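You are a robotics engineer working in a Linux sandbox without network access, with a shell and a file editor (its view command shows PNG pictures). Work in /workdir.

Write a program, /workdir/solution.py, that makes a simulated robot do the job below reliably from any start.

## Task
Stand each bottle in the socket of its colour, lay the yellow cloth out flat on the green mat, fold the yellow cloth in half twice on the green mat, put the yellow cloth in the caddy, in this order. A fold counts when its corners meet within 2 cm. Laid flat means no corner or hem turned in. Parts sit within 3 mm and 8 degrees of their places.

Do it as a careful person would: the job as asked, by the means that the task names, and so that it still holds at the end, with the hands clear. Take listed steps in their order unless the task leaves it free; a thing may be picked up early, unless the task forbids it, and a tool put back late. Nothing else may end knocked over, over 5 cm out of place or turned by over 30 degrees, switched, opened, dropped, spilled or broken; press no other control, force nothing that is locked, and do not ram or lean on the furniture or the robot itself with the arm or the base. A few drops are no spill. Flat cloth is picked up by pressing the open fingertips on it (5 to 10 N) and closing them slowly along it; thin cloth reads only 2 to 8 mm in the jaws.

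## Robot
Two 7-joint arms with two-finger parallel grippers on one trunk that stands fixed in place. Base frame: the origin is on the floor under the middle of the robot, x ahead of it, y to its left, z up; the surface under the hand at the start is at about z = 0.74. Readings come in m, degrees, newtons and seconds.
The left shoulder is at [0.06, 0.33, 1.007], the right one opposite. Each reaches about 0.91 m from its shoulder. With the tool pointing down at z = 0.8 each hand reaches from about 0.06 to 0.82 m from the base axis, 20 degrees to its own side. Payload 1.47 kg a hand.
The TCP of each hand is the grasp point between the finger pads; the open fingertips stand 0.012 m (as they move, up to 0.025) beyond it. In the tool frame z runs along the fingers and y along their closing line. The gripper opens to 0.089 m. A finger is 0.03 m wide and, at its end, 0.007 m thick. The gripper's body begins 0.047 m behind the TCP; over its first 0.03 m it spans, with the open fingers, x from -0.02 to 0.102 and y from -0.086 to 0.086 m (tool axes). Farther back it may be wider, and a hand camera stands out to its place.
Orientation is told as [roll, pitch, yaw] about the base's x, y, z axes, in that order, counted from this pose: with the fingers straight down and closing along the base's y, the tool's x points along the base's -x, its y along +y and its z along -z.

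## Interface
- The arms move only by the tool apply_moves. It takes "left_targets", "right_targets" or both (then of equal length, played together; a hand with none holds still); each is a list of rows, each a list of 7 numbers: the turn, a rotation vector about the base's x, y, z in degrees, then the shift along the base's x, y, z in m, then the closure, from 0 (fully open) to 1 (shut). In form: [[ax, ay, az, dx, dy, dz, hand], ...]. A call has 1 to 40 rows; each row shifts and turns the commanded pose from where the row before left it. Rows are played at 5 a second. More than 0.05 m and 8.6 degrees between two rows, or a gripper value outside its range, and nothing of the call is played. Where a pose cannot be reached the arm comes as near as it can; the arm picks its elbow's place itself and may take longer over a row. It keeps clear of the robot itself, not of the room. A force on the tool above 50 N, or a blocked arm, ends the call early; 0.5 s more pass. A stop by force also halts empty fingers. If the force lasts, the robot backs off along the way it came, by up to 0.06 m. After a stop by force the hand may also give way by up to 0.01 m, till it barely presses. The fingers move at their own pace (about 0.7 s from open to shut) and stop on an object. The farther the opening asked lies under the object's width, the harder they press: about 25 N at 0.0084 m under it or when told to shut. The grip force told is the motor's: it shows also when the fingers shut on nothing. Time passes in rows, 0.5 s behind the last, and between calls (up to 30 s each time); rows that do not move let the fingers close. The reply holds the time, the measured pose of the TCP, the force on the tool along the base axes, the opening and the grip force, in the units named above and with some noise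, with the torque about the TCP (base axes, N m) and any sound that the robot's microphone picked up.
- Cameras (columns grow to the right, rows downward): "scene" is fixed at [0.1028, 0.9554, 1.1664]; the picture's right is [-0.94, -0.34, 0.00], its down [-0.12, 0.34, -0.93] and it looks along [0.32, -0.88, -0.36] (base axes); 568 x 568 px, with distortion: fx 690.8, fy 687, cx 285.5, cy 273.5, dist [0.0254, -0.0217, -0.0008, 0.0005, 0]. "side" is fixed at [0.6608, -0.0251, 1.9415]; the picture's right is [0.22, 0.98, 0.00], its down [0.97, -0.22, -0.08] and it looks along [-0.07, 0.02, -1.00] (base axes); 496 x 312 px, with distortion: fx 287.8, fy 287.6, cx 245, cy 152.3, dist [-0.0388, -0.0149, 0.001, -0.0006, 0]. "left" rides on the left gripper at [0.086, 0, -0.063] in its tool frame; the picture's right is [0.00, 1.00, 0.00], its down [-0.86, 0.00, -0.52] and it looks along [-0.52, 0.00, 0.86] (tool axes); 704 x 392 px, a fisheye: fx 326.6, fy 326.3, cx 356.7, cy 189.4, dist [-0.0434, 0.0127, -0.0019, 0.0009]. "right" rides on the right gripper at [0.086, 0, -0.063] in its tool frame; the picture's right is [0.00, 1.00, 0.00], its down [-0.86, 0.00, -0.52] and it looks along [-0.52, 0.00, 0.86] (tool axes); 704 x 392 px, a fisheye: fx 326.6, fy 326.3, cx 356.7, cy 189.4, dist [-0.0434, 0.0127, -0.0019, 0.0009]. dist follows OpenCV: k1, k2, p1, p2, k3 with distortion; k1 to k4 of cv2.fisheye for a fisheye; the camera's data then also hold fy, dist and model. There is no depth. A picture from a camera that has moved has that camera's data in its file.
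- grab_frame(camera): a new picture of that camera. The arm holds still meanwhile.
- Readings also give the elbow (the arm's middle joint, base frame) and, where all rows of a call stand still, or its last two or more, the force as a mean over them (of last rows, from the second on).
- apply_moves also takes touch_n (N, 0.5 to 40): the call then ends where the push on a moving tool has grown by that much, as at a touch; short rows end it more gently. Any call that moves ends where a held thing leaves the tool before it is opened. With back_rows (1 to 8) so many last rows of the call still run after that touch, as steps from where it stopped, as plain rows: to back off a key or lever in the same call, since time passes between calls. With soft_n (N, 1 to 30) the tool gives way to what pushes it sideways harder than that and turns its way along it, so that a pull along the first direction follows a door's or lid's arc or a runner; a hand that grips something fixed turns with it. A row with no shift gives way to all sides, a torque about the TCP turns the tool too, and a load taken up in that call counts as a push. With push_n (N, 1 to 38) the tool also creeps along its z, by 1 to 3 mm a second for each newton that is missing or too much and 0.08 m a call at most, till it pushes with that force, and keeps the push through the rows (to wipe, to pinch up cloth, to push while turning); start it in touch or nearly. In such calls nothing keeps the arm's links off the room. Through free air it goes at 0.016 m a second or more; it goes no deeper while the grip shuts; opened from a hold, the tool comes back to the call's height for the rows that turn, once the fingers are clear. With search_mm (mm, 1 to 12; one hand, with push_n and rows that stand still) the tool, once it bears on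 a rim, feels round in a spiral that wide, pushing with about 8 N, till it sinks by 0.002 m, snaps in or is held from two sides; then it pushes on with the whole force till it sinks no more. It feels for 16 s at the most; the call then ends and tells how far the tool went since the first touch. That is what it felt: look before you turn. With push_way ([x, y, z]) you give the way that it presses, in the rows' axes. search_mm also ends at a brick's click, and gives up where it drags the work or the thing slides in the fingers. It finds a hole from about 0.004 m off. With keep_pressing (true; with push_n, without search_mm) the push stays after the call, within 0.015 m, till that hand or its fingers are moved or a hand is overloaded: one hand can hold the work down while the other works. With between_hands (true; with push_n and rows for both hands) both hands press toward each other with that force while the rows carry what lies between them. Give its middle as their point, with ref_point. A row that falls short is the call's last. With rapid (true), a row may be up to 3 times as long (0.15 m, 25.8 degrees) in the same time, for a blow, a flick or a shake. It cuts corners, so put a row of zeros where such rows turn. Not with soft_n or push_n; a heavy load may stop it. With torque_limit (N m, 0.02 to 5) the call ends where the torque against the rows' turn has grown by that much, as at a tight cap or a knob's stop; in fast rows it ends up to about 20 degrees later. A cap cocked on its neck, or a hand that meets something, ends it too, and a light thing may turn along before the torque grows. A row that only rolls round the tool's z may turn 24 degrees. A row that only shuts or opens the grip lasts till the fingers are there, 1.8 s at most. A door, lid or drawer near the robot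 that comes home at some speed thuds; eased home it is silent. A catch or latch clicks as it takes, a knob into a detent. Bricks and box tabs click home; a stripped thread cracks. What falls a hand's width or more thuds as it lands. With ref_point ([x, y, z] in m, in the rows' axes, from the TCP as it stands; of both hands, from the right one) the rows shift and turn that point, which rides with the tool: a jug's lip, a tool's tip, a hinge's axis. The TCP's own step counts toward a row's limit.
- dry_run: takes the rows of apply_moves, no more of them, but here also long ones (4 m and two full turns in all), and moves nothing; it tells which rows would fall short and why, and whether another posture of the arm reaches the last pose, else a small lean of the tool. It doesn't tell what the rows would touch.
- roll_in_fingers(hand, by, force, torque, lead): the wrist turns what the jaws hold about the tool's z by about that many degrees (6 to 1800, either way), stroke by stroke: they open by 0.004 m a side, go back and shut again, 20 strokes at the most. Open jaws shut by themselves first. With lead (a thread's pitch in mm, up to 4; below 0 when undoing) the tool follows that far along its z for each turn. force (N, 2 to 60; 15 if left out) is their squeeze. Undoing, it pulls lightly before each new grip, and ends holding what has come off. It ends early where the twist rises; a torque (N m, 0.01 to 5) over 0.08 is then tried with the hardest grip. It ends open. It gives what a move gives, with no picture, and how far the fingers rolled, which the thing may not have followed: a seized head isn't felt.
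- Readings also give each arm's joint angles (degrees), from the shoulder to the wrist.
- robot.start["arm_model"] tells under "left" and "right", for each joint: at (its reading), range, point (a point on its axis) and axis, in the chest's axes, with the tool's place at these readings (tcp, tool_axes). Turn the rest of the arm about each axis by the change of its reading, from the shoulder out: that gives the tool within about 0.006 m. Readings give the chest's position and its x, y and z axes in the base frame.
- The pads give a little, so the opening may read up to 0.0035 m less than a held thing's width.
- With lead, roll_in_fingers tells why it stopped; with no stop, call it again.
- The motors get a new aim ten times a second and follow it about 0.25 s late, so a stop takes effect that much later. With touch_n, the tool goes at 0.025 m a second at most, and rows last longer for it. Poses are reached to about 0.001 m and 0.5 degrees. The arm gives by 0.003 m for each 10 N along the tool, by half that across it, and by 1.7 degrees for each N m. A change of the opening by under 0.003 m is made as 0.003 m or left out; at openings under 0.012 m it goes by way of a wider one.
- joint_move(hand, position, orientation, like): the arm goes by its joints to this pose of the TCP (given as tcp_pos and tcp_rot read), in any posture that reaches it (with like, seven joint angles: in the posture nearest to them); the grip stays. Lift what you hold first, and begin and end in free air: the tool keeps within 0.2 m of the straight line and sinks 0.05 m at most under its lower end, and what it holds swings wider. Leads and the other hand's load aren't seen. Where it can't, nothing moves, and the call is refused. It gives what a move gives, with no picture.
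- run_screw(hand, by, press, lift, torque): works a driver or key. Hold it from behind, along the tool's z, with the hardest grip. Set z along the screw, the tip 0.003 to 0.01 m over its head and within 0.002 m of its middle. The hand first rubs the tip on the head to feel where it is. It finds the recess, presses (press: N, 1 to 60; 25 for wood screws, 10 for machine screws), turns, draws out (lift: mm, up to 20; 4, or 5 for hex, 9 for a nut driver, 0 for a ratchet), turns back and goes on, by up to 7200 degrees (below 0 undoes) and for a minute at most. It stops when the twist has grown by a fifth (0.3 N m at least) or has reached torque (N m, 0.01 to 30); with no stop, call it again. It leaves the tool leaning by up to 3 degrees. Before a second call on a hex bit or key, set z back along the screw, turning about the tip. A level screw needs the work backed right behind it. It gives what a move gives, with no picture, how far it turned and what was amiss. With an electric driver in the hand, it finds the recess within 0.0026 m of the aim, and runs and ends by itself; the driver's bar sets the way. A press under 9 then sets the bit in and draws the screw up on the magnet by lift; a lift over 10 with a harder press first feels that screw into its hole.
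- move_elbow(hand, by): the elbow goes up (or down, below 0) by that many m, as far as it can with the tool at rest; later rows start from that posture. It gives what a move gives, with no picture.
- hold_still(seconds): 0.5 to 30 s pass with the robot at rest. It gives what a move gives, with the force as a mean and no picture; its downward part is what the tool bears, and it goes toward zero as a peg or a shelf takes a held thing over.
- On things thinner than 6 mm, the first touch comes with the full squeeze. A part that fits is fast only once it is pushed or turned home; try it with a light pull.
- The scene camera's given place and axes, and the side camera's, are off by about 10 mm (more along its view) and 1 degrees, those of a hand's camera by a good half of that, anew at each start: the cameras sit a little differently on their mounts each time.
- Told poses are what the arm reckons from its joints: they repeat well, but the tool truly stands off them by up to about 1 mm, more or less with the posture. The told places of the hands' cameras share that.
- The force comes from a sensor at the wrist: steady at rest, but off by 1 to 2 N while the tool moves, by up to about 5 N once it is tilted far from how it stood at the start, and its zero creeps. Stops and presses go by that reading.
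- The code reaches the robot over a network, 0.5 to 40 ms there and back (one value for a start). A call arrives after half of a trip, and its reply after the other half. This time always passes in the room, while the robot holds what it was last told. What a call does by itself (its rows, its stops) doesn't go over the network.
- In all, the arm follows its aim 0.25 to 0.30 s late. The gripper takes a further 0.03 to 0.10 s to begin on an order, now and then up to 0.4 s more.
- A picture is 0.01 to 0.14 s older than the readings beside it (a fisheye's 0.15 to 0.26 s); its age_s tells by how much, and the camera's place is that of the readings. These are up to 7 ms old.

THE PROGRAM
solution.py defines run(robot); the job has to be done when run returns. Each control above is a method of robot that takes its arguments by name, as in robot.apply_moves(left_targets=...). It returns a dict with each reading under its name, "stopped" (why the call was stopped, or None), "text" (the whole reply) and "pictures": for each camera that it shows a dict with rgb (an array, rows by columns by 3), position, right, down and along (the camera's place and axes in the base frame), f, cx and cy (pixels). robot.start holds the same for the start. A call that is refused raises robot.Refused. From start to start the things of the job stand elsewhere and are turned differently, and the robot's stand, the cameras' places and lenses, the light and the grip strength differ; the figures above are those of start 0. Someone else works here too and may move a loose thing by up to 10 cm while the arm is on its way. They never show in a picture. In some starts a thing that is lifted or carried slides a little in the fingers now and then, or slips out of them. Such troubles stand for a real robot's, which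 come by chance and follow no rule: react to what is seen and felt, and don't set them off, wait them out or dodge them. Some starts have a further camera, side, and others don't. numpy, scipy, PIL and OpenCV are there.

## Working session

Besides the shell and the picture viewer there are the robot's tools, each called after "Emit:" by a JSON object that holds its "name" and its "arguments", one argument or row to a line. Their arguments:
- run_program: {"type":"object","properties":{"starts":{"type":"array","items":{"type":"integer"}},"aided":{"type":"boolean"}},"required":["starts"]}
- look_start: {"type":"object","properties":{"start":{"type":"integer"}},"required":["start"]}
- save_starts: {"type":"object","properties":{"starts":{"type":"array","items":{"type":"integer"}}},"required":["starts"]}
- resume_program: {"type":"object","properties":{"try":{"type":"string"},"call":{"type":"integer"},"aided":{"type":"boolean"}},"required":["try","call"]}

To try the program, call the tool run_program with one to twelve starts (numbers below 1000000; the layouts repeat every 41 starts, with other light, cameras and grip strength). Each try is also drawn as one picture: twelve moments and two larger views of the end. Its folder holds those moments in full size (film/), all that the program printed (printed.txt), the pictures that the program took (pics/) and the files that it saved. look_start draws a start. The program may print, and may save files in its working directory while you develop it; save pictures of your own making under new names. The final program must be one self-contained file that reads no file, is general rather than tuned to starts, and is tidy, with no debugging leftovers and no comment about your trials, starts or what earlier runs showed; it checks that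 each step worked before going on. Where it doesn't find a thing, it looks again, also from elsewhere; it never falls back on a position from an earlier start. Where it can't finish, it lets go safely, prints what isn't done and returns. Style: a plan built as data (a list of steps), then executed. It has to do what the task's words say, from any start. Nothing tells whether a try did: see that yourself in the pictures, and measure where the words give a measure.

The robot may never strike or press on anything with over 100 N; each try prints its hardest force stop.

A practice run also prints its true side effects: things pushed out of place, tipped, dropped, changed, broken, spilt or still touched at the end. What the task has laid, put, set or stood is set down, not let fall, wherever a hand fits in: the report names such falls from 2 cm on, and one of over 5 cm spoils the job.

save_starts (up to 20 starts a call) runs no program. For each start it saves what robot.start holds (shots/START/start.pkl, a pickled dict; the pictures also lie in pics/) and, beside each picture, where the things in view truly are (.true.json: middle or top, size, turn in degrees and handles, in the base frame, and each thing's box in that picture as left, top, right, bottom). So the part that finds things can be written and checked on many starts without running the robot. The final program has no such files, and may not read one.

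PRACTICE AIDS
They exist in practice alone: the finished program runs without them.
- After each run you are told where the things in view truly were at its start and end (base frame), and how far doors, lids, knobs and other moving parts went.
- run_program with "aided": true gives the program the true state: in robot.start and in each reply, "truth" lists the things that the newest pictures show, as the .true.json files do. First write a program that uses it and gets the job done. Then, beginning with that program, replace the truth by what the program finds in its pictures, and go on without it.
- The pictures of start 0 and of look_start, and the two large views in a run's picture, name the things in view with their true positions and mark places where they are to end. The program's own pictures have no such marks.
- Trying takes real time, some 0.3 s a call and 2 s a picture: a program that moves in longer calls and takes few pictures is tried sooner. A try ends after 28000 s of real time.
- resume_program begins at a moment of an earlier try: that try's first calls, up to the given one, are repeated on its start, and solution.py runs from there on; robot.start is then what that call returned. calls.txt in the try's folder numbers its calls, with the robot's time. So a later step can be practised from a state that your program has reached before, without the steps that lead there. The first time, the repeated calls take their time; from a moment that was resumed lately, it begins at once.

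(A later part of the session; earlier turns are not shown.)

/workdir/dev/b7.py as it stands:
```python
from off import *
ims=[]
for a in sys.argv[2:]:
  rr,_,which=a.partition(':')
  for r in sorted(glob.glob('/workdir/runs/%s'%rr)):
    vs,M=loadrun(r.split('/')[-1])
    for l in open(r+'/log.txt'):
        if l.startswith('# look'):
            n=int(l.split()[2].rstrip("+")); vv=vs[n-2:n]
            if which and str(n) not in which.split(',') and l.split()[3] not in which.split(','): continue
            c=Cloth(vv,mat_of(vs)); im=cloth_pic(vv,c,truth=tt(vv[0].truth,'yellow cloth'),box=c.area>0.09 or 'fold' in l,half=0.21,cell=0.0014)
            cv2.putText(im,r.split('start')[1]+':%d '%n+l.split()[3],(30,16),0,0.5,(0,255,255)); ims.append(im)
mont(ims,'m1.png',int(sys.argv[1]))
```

Emit:
{"name": "run_program", "arguments": {
  "starts": [1,2,3,19,34,42,60,75],
  "aided": true
}}

```text
start 1: the program ran to its end; ended at 130 s after 62 calls; force stops 0; side effects: none; picture: runs/042_start1/film.png
truly, at the start (base frame, m): bike wash bottle middle [0.368, -0.117, 0.803], turned -110.0 degrees; wet lube bottle middle [0.36, -0.039, 0.799], turned -97.0 degrees; chain cleaner bottle middle [0.37, 0.035, 0.798], turned -84.0 degrees; dry lube bottle middle [0.472, 0.037, 0.799], turned -70.0 degrees; frame polish bottle middle [0.465, -0.035, 0.794], turned -70.0 degrees; tyre sealant bottle middle [0.474, -0.115, 0.801], turned -70.0 degrees; yellow cloth middle [0.503, 0.299, 0.76], its own corners [[0.525, 0.154, 0.741], [0.514, 0.3, 0.741], [0.388, 0.401, 0.741], [0.598, 0.312, 0.741]], 30% lying open; green mat top [0.56, 0.125, 0.74], turned -90.0 degrees; caddy top [0.425, -0.041, 0.744], turned -90.0 degrees; folded red jersey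 middle [0.455, -0.375, 0.771], turned -89.0 degrees; care caddy middle [0.46, -0.075, 0.755], turned -90.0 degrees; folded red jersey middle [0.465, -0.37, 0.75], turned -91.0 degrees
truly, at the end (base frame, m): bike wash bottle middle [0.368, -0.117, 0.803], turned -110.0 degrees; wet lube bottle middle [0.36, -0.039, 0.799], turned -97.0 degrees; chain cleaner bottle middle [0.37, 0.035, 0.798], turned -84.0 degrees; dry lube bottle middle [0.472, 0.037, 0.799], turned -70.0 degrees; frame polish bottle middle [0.465, -0.035, 0.794], turned -70.0 degrees; tyre sealant bottle middle [0.474, -0.115, 0.801], turned -70.0 degrees; yellow cloth middle [0.487, 0.322, 0.741], its own corners [[0.33, 0.482, 0.741], [0.335, 0.168, 0.742], [0.636, 0.162, 0.749], [0.634, 0.465, 0.752]], 98% lying open; green mat top [0.56, 0.125, 0.74], turned -90.0 degrees; caddy top [0.425, -0.041, 0.744], turned -90.0 degrees; care caddy middle [0.46, -0.075, 0.755], turned -90.0 degrees; new bearing middle [0.588, 0.613, 0.762], turned -90.0 degrees; scrap tin middle [0.675, 0.575, 0.754], turned -90.0 degrees
# look 10 start A0.29 |0.30 z 1 1 1 1 t45
# span 0.257 [2.9, 2.0] [[0.0, -0.0], [11.0, 11.0]]
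# look 12 spread(3,2) A0.99 box 300 304 315 319 f30 |0.95 z 1 2 21 20 d 271 286 394 425 t90
# look 16+ iron A1.01 box 304 309 315 317 f8 |0.98 z 1 2 9 12 d 301 303 422 443 t129
# real 204

start 2: the program ran to its end; ended at 172 s after 75 calls; force stops 0; side effects: none; picture: runs/042_start2/film.png
truly, at the start (base frame, m): bike wash bottle middle [0.368, -0.117, 0.803], turned -110.0 degrees; wet lube bottle middle [0.36, -0.039, 0.799], turned -97.0 degrees; chain cleaner bottle middle [0.37, 0.035, 0.798], turned -84.0 degrees; dry lube bottle middle [0.472, 0.037, 0.799], turned -70.0 degrees; frame polish bottle middle [0.465, -0.035, 0.794], turned -70.0 degrees; tyre sealant bottle middle [0.474, -0.115, 0.801], turned -70.0 degrees; yellow cloth middle [0.505, 0.372, 0.762], its own corners [[0.549, 0.255, 0.742], [0.553, 0.376, 0.746], [0.393, 0.468, 0.741], [0.58, 0.37, 0.749]], 27% lying open; green mat top [0.56, 0.125, 0.74], turned -90.0 degrees; caddy top [0.425, -0.041, 0.744], turned -90.0 degrees; care caddy middle [0.46, -0.075, 0.755], turned -90.0 degrees; folded red jersey middle [0.455, -0.375, 0.771], turned -89.0 degrees; folded red jersey middle [0.465, -0.37, 0.75], turned -91.0 degrees
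truly, at the end (base frame, m): bike wash bottle middle [0.368, -0.117, 0.803], turned -110.0 degrees; wet lube bottle middle [0.36, -0.039, 0.799], turned -97.0 degrees; chain cleaner bottle middle [0.37, 0.035, 0.798], turned -84.0 degrees; dry lube bottle middle [0.472, 0.037, 0.799], turned -70.0 degrees; frame polish bottle middle [0.465, -0.035, 0.794], turned -70.0 degrees; tyre sealant bottle middle [0.474, -0.115, 0.801], turned -70.0 degrees; yellow cloth middle [0.49, 0.318, 0.741], its own corners [[0.329, 0.475, 0.741], [0.34, 0.161, 0.744], [0.651, 0.16, 0.741], [0.622, 0.452, 0.753]], 100% lying open; green mat top [0.56, 0.125, 0.74], turned -90.0 degrees; caddy top [0.425, -0.041, 0.744], turned -90.0 degrees; new bearing middle [0.588, 0.613, 0.762], turned -90.0 degrees; scrap tin middle [0.675, 0.575, 0.754], turned -90.0 degrees; care caddy middle [0.46, -0.075, 0.755], turned -90.0 degrees; red junior jersey middle [0.773, 0.35, 0.772], its own corners (two of the hem, then the upper outer ends) [[0.694, 0.345, 0.741], [0.766, 0.354, 0.741], [0.822, 0.251, 0.741], [0.718, 0.426, 0.741]], the middle of its top edge [0.857, 0.327, 0.745], 21% lying open
# look 10 start A0.29 |0.27 z 2 6 1 9 t46
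# TROUBLE the cloth slipped from the fingers
# look 12 spread(2,0) A0.34 |0.34 z 1 15 15 1 t85
# span 0.260 [2.4, 2.4] [[0.0, -0.0], [8.0, 8.0]]
# look 14 spread(3,2) A1.01 box 308 310 313 314 f25 |0.96 z 1 4 1 15 d 283 284 392 438 t138
# look 16 iron A1.04 box 312 313 316 318 f22 |1.00 z 1 4 1 13 d 294 294 405 450 t171
# real 269

start 3: the program ran to its end; ended at 128 s after 59 calls; force stops 0; side effects: none; picture: runs/042_start3/film.png
truly, at the start (base frame, m): bike wash bottle middle [0.318, -0.117, 0.803], turned -110.0 degrees; wet lube bottle middle [0.31, -0.039, 0.799], turned -97.0 degrees; chain cleaner bottle middle [0.32, 0.035, 0.798], turned -84.0 degrees; dry lube bottle middle [0.422, 0.037, 0.799], turned -70.0 degrees; frame polish bottle middle [0.415, -0.035, 0.794], turned -70.0 degrees; tyre sealant bottle middle [0.424, -0.115, 0.801], turned -70.0 degrees; yellow cloth middle [0.466, 0.319, 0.761], its own corners [[0.502, 0.197, 0.743], [0.498, 0.316, 0.741], [0.348, 0.429, 0.741], [0.551, 0.316, 0.746]], 30% lying open; green mat top [0.51, 0.125, 0.74], turned -90.0 degrees; caddy top [0.375, -0.041, 0.744], turned -90.0 degrees; folded red jersey middle [0.405, -0.375, 0.771], turned -89.0 degrees; care caddy middle [0.41, -0.075, 0.755], turned -90.0 degrees; folded red jersey middle [0.415, -0.37, 0.75], turned -91.0 degrees; red junior jersey middle [0.723, 0.35, 0.772], its own corners (two of the hem, then the upper outer ends) [[0.644, 0.345, 0.741], [0.716, 0.353, 0.741], [0.772, 0.251, 0.741], [0.668, 0.426, 0.741]], the middle of its top edge [0.807, 0.327, 0.745], 21% lying open
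truly, at the end (base frame, m): bike wash bottle middle [0.318, -0.117, 0.803], turned -110.0 degrees; wet lube bottle middle [0.31, -0.039, 0.799], turned -97.0 degrees; chain cleaner bottle middle [0.32, 0.035, 0.798], turned -84.0 degrees; dry lube bottle middle [0.422, 0.037, 0.799], turned -70.0 degrees; frame polish bottle middle [0.415, -0.035, 0.794], turned -70.0 degrees; tyre sealant bottle middle [0.424, -0.115, 0.801], turned -70.0 degrees; yellow cloth middle [0.44, 0.311, 0.741], its own corners [[0.287, 0.147, 0.742], [0.288, 0.462, 0.741], [0.591, 0.469, 0.741], [0.537, 0.195, 0.742]], 95% lying open; green mat top [0.51, 0.125, 0.74], turned -90.0 degrees; caddy top [0.375, -0.041, 0.744], turned -90.0 degrees; new bearing middle [0.538, 0.613, 0.762], turned -90.0 degrees; care caddy middle [0.41, -0.075, 0.755], turned -90.0 degrees; scrap tin middle [0.625, 0.575, 0.754], turned -90.0 degrees; red junior jersey middle [0.723, 0.35, 0.772], its own corners (two of the hem, then the upper outer ends) [[0.644, 0.345, 0.741], [0.716, 0.353, 0.741], [0.772, 0.251, 0.741], [0.668, 0.426, 0.741]], the middle of its top edge [0.807, 0.327, 0.745], 21% lying open; short black stem middle [0.73, 0.623, 0.778], turned 0.0 degrees
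# look 10 start A0.30 |0.30 z 3 1 1 6 t47
# span 0.262 [2.0, 1.6] [[-0.0, 0.0], [3.0, 3.0]]
# look 12 spread(2,3) A1.00 box 305 310 313 315 f28 |0.95 z 2 1 1 2 d 254 277 367 436 t95
# look 14 iron A1.00 box 305 309 314 315 f28 |0.95 z 2 1 1 2 d 255 279 365 443 t128
# real 195

start 19: the program ran to its end; ended at 105 s after 50 calls; force stops 0; side effects: none; picture: runs/042_start19/film.png
truly, at the start (base frame, m): bike wash bottle middle [0.318, -0.217, 0.803], turned -110.0 degrees; wet lube bottle middle [0.31, -0.139, 0.799], turned -97.0 degrees; chain cleaner bottle middle [0.32, -0.065, 0.798], turned -84.0 degrees; dry lube bottle middle [0.422, -0.063, 0.799], turned -70.0 degrees; frame polish bottle middle [0.415, -0.135, 0.794], turned -70.0 degrees; tyre sealant bottle middle [0.424, -0.215, 0.801], turned -70.0 degrees; yellow cloth middle [0.449, 0.246, 0.758], its own corners [[0.466, 0.093, 0.743], [0.447, 0.229, 0.741], [0.354, 0.35, 0.741], [0.551, 0.264, 0.741]], 31% lying open; green mat top [0.51, 0.025, 0.74], turned -90.0 degrees; caddy top [0.375, -0.141, 0.744], turned -90.0 degrees; folded red jersey middle [0.405, -0.475, 0.771], turned -89.0 degrees; folded red jersey middle [0.415, -0.471, 0.75], turned -91.0 degrees; care caddy middle [0.41, -0.175, 0.755], turned -90.0 degrees; red junior jersey middle [0.723, 0.249, 0.772], its own corners (two of the hem, then the upper outer ends) [[0.644, 0.245, 0.741], [0.716, 0.253, 0.741], [0.772, 0.151, 0.741], [0.668, 0.326, 0.741]], the middle of its top edge [0.807, 0.227, 0.745], 21% lying open
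truly, at the end (base frame, m): bike wash bottle middle [0.318, -0.217, 0.803], turned -110.0 degrees; wet lube bottle middle [0.31, -0.139, 0.799], turned -97.0 degrees; chain cleaner bottle middle [0.32, -0.065, 0.798], turned -84.0 degrees; dry lube bottle middle [0.422, -0.063, 0.799], turned -70.0 degrees; frame polish bottle middle [0.415, -0.135, 0.794], turned -70.0 degrees; tyre sealant bottle middle [0.424, -0.215, 0.801], turned -70.0 degrees; yellow cloth middle [0.433, 0.215, 0.741], its own corners [[0.281, 0.051, 0.743], [0.274, 0.362, 0.748], [0.584, 0.37, 0.741], [0.59, 0.067, 0.742]], 98% lying open; green mat top [0.51, 0.025, 0.74], turned -90.0 degrees; caddy top [0.375, -0.141, 0.744], turned -90.0 degrees; new bearing middle [0.538, 0.513, 0.762], turned -90.0 degrees; care caddy middle [0.41, -0.175, 0.755], turned -90.0 degrees; scrap tin middle [0.625, 0.475, 0.754], turned -90.0 degrees; red junior jersey middle [0.723, 0.249, 0.772], its own corners (two of the hem, then the upper outer ends) [[0.644, 0.245, 0.741], [0.716, 0.253, 0.741], [0.772, 0.151, 0.741], [0.668, 0.326, 0.741]], the middle of its top edge [0.807, 0.227, 0.745], 21% lying open
# look 10 start A0.31 |0.31 z 3 1 1 1 t45
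# span 0.224 [2.1, 2.1] [[-0.0, 0.0], [-0.0, -0.0]]
# look 12 spread(2?,3) A1.01 box 309 309 312 314 f9 |0.98 z 3 8 1 2 d 303 309 432 440 t93
# TROUBLE stopped in row 8 (right hand): the arm was blocked (forearm on something outside); the commanded pose is now the measured one
# TROUBLE stopped in row 4 (right hand): the arm was blocked (forearm on something outside); the commanded pose is now the measured one
# look 14 iron A1.02 box 309 311 313 314 f10 |0.98 z 3 8 1 2 d 303 309 432 440 t105
# real 166

start 34: the program ran to its end; ended at 213 s after 93 calls; force stops 0; side effects: none; picture: runs/042_start34/film.png
truly, at the start (base frame, m): bike wash bottle middle [0.418, -0.217, 0.803], turned -110.0 degrees; wet lube bottle middle [0.41, -0.139, 0.799], turned -97.0 degrees; chain cleaner bottle middle [0.42, -0.065, 0.798], turned -84.0 degrees; dry lube bottle middle [0.522, -0.063, 0.799], turned -70.0 degrees; frame polish bottle middle [0.515, -0.135, 0.794], turned -70.0 degrees; tyre sealant bottle middle [0.524, -0.215, 0.801], turned -70.0 degrees; yellow cloth middle [0.558, 0.262, 0.763], its own corners [[0.592, 0.138, 0.741], [0.581, 0.264, 0.741], [0.445, 0.378, 0.745], [0.622, 0.255, 0.748]], 25% lying open; green mat top [0.61, 0.025, 0.74], turned -90.0 degrees; caddy top [0.475, -0.141, 0.744], turned -90.0 degrees; folded red jersey middle [0.505, -0.474, 0.771], turned -89.0 degrees; folded red jersey middle [0.515, -0.47, 0.75], turned -91.0 degrees; care caddy middle [0.51, -0.175, 0.755], turned -90.0 degrees
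truly, at the end (base frame, m): bike wash bottle middle [0.418, -0.217, 0.803], turned -110.0 degrees; wet lube bottle middle [0.41, -0.139, 0.799], turned -97.0 degrees; chain cleaner bottle middle [0.42, -0.065, 0.798], turned -84.0 degrees; dry lube bottle middle [0.522, -0.063, 0.799], turned -70.0 degrees; frame polish bottle middle [0.515, -0.135, 0.794], turned -70.0 degrees; tyre sealant bottle middle [0.524, -0.215, 0.801], turned -70.0 degrees; yellow cloth middle [0.543, 0.216, 0.741], its own corners [[0.701, 0.059, 0.749], [0.397, 0.068, 0.741], [0.387, 0.375, 0.741], [0.688, 0.355, 0.759]], 99% lying open; green mat top [0.61, 0.025, 0.74], turned -90.0 degrees; caddy top [0.475, -0.141, 0.744], turned -90.0 degrees; new bearing middle [0.638, 0.513, 0.762], turned -90.0 degrees; scrap tin middle [0.725, 0.475, 0.754], turned -90.0 degrees; care caddy middle [0.51, -0.175, 0.755], turned -90.0 degrees; red junior jersey middle [0.823, 0.25, 0.772], its own corners (two of the hem, then the upper outer ends) [[0.744, 0.245, 0.741], [0.816, 0.254, 0.741], [0.872, 0.151, 0.741], [0.768, 0.327, 0.741]], the middle of its top edge [0.907, 0.227, 0.745], 21% lying open; short black stem middle [0.83, 0.523, 0.778], turned 0.0 degrees
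# look 10 start A0.26 |0.25 z 1 1 5 8 t47
# span 0.303 [1.9, 2.9] [[-0.0, 0.0], [3.0, 3.0]]
# look 12 spread(2,0?) A0.45 |0.45 z 1 1 14 1 t94
# span 0.235 [2.4, 2.9] [[-0.0, 0.0], [6.0, 6.0]]
# look 14 spread(2,1) A0.84 |0.81 z 1 18 1 1 t134
# span 0.261 [2.4, 1.9] [[-0.0, 0.0], [6.0, 6.0]]
# look 16 spread(3,0) A1.00 box 301 310 313 317 f27 |0.95 z 22 1 1 14 d 270 281 385 421 t174
# look 18 iron A1.03 box 314 314 314 315 f16 |0.99 z 9 1 1 19 d 296 302 409 446 t212
# real 361

start 42: the program ran to its end; ended at 124 s after 56 calls; force stops 0; side effects: none; picture: runs/042_start42/film.png
truly, at the start (base frame, m): bike wash bottle middle [0.368, -0.117, 0.803], turned -110.0 degrees; wet lube bottle middle [0.36, -0.039, 0.799], turned -97.0 degrees; chain cleaner bottle middle [0.37, 0.035, 0.798], turned -84.0 degrees; dry lube bottle middle [0.472, 0.037, 0.799], turned -70.0 degrees; frame polish bottle middle [0.465, -0.035, 0.794], turned -70.0 degrees; tyre sealant bottle middle [0.474, -0.115, 0.801], turned -70.0 degrees; yellow cloth middle [0.503, 0.298, 0.76], its own corners [[0.525, 0.154, 0.741], [0.514, 0.299, 0.741], [0.388, 0.4, 0.741], [0.598, 0.312, 0.741]], 30% lying open; green mat top [0.56, 0.125, 0.74], turned -90.0 degrees; caddy top [0.425, -0.041, 0.744], turned -90.0 degrees; folded red jersey middle [0.455, -0.375, 0.771], turned -89.0 degrees; care caddy middle [0.46, -0.075, 0.755], turned -90.0 degrees; folded red jersey middle [0.465, -0.371, 0.75], turned -91.0 degrees
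truly, at the end (base frame, m): bike wash bottle middle [0.368, -0.117, 0.803], turned -110.0 degrees; wet lube bottle middle [0.36, -0.039, 0.799], turned -97.0 degrees; chain cleaner bottle middle [0.37, 0.035, 0.798], turned -84.0 degrees; dry lube bottle middle [0.472, 0.037, 0.799], turned -70.0 degrees; frame polish bottle middle [0.465, -0.035, 0.794], turned -70.0 degrees; tyre sealant bottle middle [0.474, -0.115, 0.801], turned -70.0 degrees; yellow cloth middle [0.493, 0.306, 0.741], its own corners [[0.34, 0.143, 0.743], [0.338, 0.459, 0.741], [0.652, 0.467, 0.741], [0.632, 0.172, 0.741]], 100% lying open; green mat top [0.56, 0.125, 0.74], turned -90.0 degrees; caddy top [0.425, -0.041, 0.744], turned -90.0 degrees; new bearing middle [0.588, 0.613, 0.762], turned -90.0 degrees; care caddy middle [0.46, -0.075, 0.755], turned -90.0 degrees; scrap tin middle [0.675, 0.575, 0.754], turned -90.0 degrees; red junior jersey middle [0.773, 0.349, 0.772], its own corners (two of the hem, then the upper outer ends) [[0.694, 0.345, 0.741], [0.766, 0.353, 0.741], [0.822, 0.251, 0.741], [0.718, 0.426, 0.741]], the middle of its top edge [0.857, 0.327, 0.745], 21% lying open
# look 10 start A0.29 |0.30 z 1 1 1 1 t47
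# span 0.266 [2.7, 2.5] [[-0.0, 0.0], [11.0, 11.0]]
# look 12 spread(2,3) A1.02 box 309 313 315 317 f34 |0.98 z 3 1 1 1 d 276 280 383 447 t90
# look 14 iron A1.02 box 311 312 312 315 f14 |1.00 z 3 1 1 1 d 293 296 411 450 t123
# real 179

start 60: the program ran to its end; ended at 97 s after 47 calls; force stops 0; side effects: none; picture: runs/042_start60/film.png
truly, at the start (base frame, m): bike wash bottle middle [0.318, -0.217, 0.803], turned -110.0 degrees; wet lube bottle middle [0.31, -0.139, 0.799], turned -97.0 degrees; chain cleaner bottle middle [0.32, -0.065, 0.798], turned -84.0 degrees; dry lube bottle middle [0.422, -0.063, 0.799], turned -70.0 degrees; frame polish bottle middle [0.415, -0.135, 0.794], turned -70.0 degrees; tyre sealant bottle middle [0.424, -0.215, 0.801], turned -70.0 degrees; yellow cloth middle [0.449, 0.246, 0.758], its own corners [[0.466, 0.093, 0.743], [0.447, 0.229, 0.741], [0.354, 0.35, 0.741], [0.551, 0.264, 0.741]], 31% lying open; green mat top [0.51, 0.025, 0.74], turned -90.0 degrees; caddy top [0.375, -0.141, 0.744], turned -90.0 degrees; folded red jersey middle [0.405, -0.475, 0.771], turned -89.0 degrees; folded red jersey middle [0.415, -0.471, 0.75], turned -91.0 degrees; care caddy middle [0.41, -0.175, 0.755], turned -90.0 degrees
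truly, at the end (base frame, m): bike wash bottle middle [0.318, -0.217, 0.803], turned -110.0 degrees; wet lube bottle middle [0.31, -0.139, 0.799], turned -97.0 degrees; chain cleaner bottle middle [0.32, -0.065, 0.798], turned -84.0 degrees; dry lube bottle middle [0.422, -0.063, 0.799], turned -70.0 degrees; frame polish bottle middle [0.415, -0.135, 0.794], turned -70.0 degrees; tyre sealant bottle middle [0.424, -0.215, 0.801], turned -70.0 degrees; yellow cloth middle [0.44, 0.212, 0.741], its own corners [[0.289, 0.046, 0.743], [0.278, 0.356, 0.751], [0.59, 0.373, 0.741], [0.588, 0.069, 0.741]], 97% lying open; green mat top [0.51, 0.025, 0.74], turned -90.0 degrees; caddy top [0.375, -0.141, 0.744], turned -90.0 degrees; new bearing middle [0.538, 0.513, 0.762], turned -90.0 degrees; scrap tin middle [0.625, 0.475, 0.754], turned -90.0 degrees; care caddy middle [0.41, -0.175, 0.755], turned -90.0 degrees; red junior jersey middle [0.723, 0.249, 0.772], its own corners (two of the hem, then the upper outer ends) [[0.644, 0.245, 0.741], [0.716, 0.253, 0.741], [0.772, 0.151, 0.741], [0.668, 0.326, 0.741]], the middle of its top edge [0.807, 0.227, 0.745], 21% lying open; short black stem middle [0.73, 0.523, 0.778], turned 0.0 degrees
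# look 10 start A0.32 |0.31 z 3 1 1 1 t46
# span 0.220 [2.0, 2.3] [[-0.0, 0.0], [-0.0, -0.0]]
# look 12 spread(2?,3) A1.02 box 305 311 316 321 f10 |0.97 z 3 11 1 1 d 300 304 423 444 t84
# TROUBLE stopped in row 8 (right hand): the arm was blocked (forearm on something outside); the commanded pose is now the measured one
# TROUBLE stopped in row 4 (right hand): the arm was blocked (forearm on something outside); the commanded pose is now the measured one
# look 14 iron A1.02 box 304 310 316 322 f10 |0.97 z 3 11 1 1 d 300 304 423 444 t97
# real 139

start 75: the program ran to its end; ended at 157 s after 73 calls; force stops 0; side effects: none; picture: runs/042_start75/film.png
truly, at the start (base frame, m): bike wash bottle middle [0.418, -0.217, 0.803], turned -110.0 degrees; wet lube bottle middle [0.41, -0.139, 0.799], turned -97.0 degrees; chain cleaner bottle middle [0.42, -0.065, 0.798], turned -84.0 degrees; dry lube bottle middle [0.522, -0.063, 0.799], turned -70.0 degrees; frame polish bottle middle [0.515, -0.135, 0.794], turned -70.0 degrees; tyre sealant bottle middle [0.524, -0.215, 0.801], turned -70.0 degrees; yellow cloth middle [0.558, 0.262, 0.763], its own corners [[0.592, 0.138, 0.741], [0.581, 0.264, 0.741], [0.445, 0.378, 0.745], [0.622, 0.255, 0.748]], 25% lying open; green mat top [0.61, 0.025, 0.74], turned -90.0 degrees; caddy top [0.475, -0.141, 0.744], turned -90.0 degrees; folded red jersey middle [0.505, -0.474, 0.771], turned -89.0 degrees; care caddy middle [0.51, -0.175, 0.755], turned -90.0 degrees; folded red jersey middle [0.515, -0.47, 0.75], turned -91.0 degrees
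truly, at the end (base frame, m): bike wash bottle middle [0.418, -0.217, 0.803], turned -110.0 degrees; wet lube bottle middle [0.41, -0.139, 0.799], turned -97.0 degrees; chain cleaner bottle middle [0.42, -0.065, 0.798], turned -84.0 degrees; dry lube bottle middle [0.522, -0.063, 0.799], turned -70.0 degrees; frame polish bottle middle [0.515, -0.135, 0.794], turned -70.0 degrees; tyre sealant bottle middle [0.524, -0.215, 0.801], turned -70.0 degrees; yellow cloth middle [0.537, 0.227, 0.741], its own corners [[0.368, 0.078, 0.741], [0.681, 0.064, 0.75], [0.705, 0.375, 0.747], [0.393, 0.39, 0.741]], 99% lying open; green mat top [0.61, 0.025, 0.74], turned -90.0 degrees; caddy top [0.475, -0.141, 0.744], turned -90.0 degrees; care caddy middle [0.51, -0.175, 0.755], turned -90.0 degrees; new bearing middle [0.638, 0.513, 0.762], turned -90.0 degrees; scrap tin middle [0.725, 0.475, 0.754], turned -90.0 degrees
# look 10 start A0.25 |0.25 z 1 1 5 8 t42
# span 0.301 [2.1, 2.5] [[-0.0, 0.0], [3.0, 3.0]]
# look 12 spread(2,0?) A0.59 |0.57 z 1 1 1 1 t81
# span 0.273 [2.5, 2.1] [[-0.0, 0.0], [6.0, 6.0]]
# look 14 spread(2,1) A1.03 box 311 313 316 316 f9 |1.00 z 1 9 10 1 d 301 304 424 441 t118
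# look 18+ iron A1.03 box 311 313 315 315 f7 |0.99 z 1 10 7 1 d 312 312 435 449 t157
# real 248
```

```bash
cd /workdir/dev; python3 b7.py 4 042_start1:12,16 042_start2:14,16 042_start3:12,14 042_start34:14,16,18 042_start19:12 042_start42:12,14 042_start60:12 042_start75:12,14,18; grep -n -B3 -A1 "TROUBLE" ../runs/042_start19/log.txt ../runs/042_start2/log.txt -h | cut -c1-280
```

```text
33-# look 12 spread(2?,3) A1.01 box 309 309 312 314 f9 |0.98 z 3 8 1 2 d 303 309 432 440 t93
34-   . tuck right [-78.0, 4.0, 137.0, 109.0, -24.0, 64.0, 66.0] [-110.0, 3.0, 167.0, 110.0, -22.0, 63.0, 65.0] [[0.08, -0.3, 1.3], [0.16, -0.35, 1.3]] t95.5 r1 
35-   . n11 t98.4 r2 r[0.324, -0.1606, 1.0146] y-180 l[10.0, -0.0] F[0.3, -1.1, 0.0] g68.0 b[-0.55  1.22] p[-0.61  1.12]  the right forearm leant on something, up to 48 N stopped in row 8 (right hand): the arm was blocked (forearm on something outside); the commanded pos
36:# TROUBLE stopped in row 8 (right hand): the arm was blocked (forearm on something outside); the commanded pose is now the measured one
37-   . tuck right [-110.0, 45.0, 157.0, 140.0, -24.0, 77.0, 56.0] [-132.0, 41.0, 172.0, 142.0, -12.0, 72.0, 44.0] [[-0.04, -0.45, 1.26], [0.03, -0.52, 1.25]] t99.7 r1 
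38-   . n5 t101.6 r1 r[0.3069, -0.2101, 1.0083] y-180 l[7.0, -0.0] F[0.2, 0.0, 0.2] g88.8 b[-0.56  1.22] p[-0.57  1.16]  the right forearm leant on something, up to 39 N stopped in row 4 (right hand): the arm was blocked (forearm on something outside); the commanded pos
39:# TROUBLE stopped in row 4 (right hand): the arm was blocked (forearm on something outside); the commanded pose is now the measured one
40-   . tuck right [-128.0, 49.0, 164.0, 145.0, -16.0, 79.0, 43.0] [-139.0, 48.0, 171.0, 145.0, -10.0, 77.0, 37.0] [[-0.07, -0.46, 1.24], [-0.02, -0.53, 1.23]] t102.7 r1 
--
18-   . n3 t56.2 r3 l[0.4083, 0.4741, 0.7389] y76 l[1.0, 0.0] F[0.3, -2.0, 7.1] g44.8 b[0.26 1.29] p[0.26 1.29] r[0.5398, 0.2759, 0.7469] y34 l[13.0, 10.0] F[-1.8, 0.3, 5.6] g44.0 b[-0.14  1.1 ] p[-0.14  1.11] 
19-   . n9 t63.8 r19 l[0.4086, 0.4753, 0.7409] y76 l[1.0, 0.0] F[1.2, -0.7, 7.4] g1.2 b[0.27 1.29] p[0.26 1.29] r[0.5397, 0.2773, 0.7476] y35 l[13.0, 10.0] F[-1.8, 1.4, 7.5] g1.2 b[-0.14  1.1 ] p[-0.14  1.1 ] 
20-   . n3 t65.5 r6 l[0.4139, 0.4617, 0.8167] y76 l[0.0, 0.0] F[0.1, 0.0, -0.3] g0.8 b[0.26 1.31] p[0.26 1.31] r[0.5318, 0.2859, 0.8199] y35 l[14.0, 10.0] F[-0.9, 0.7, -1.2] g0.0 b[-0.14  1.13] p[-0.14  1.13] 
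21:# TROUBLE the cloth slipped from the fingers
22-   . n2 t66.8 r3 r[0.5319, 0.2859, 0.8198] y35 l[14.0, 10.0] F[-1.0, 0.7, -1.3] g20.0 b[-0.14  1.13] p[-0.14  1.13] 
```

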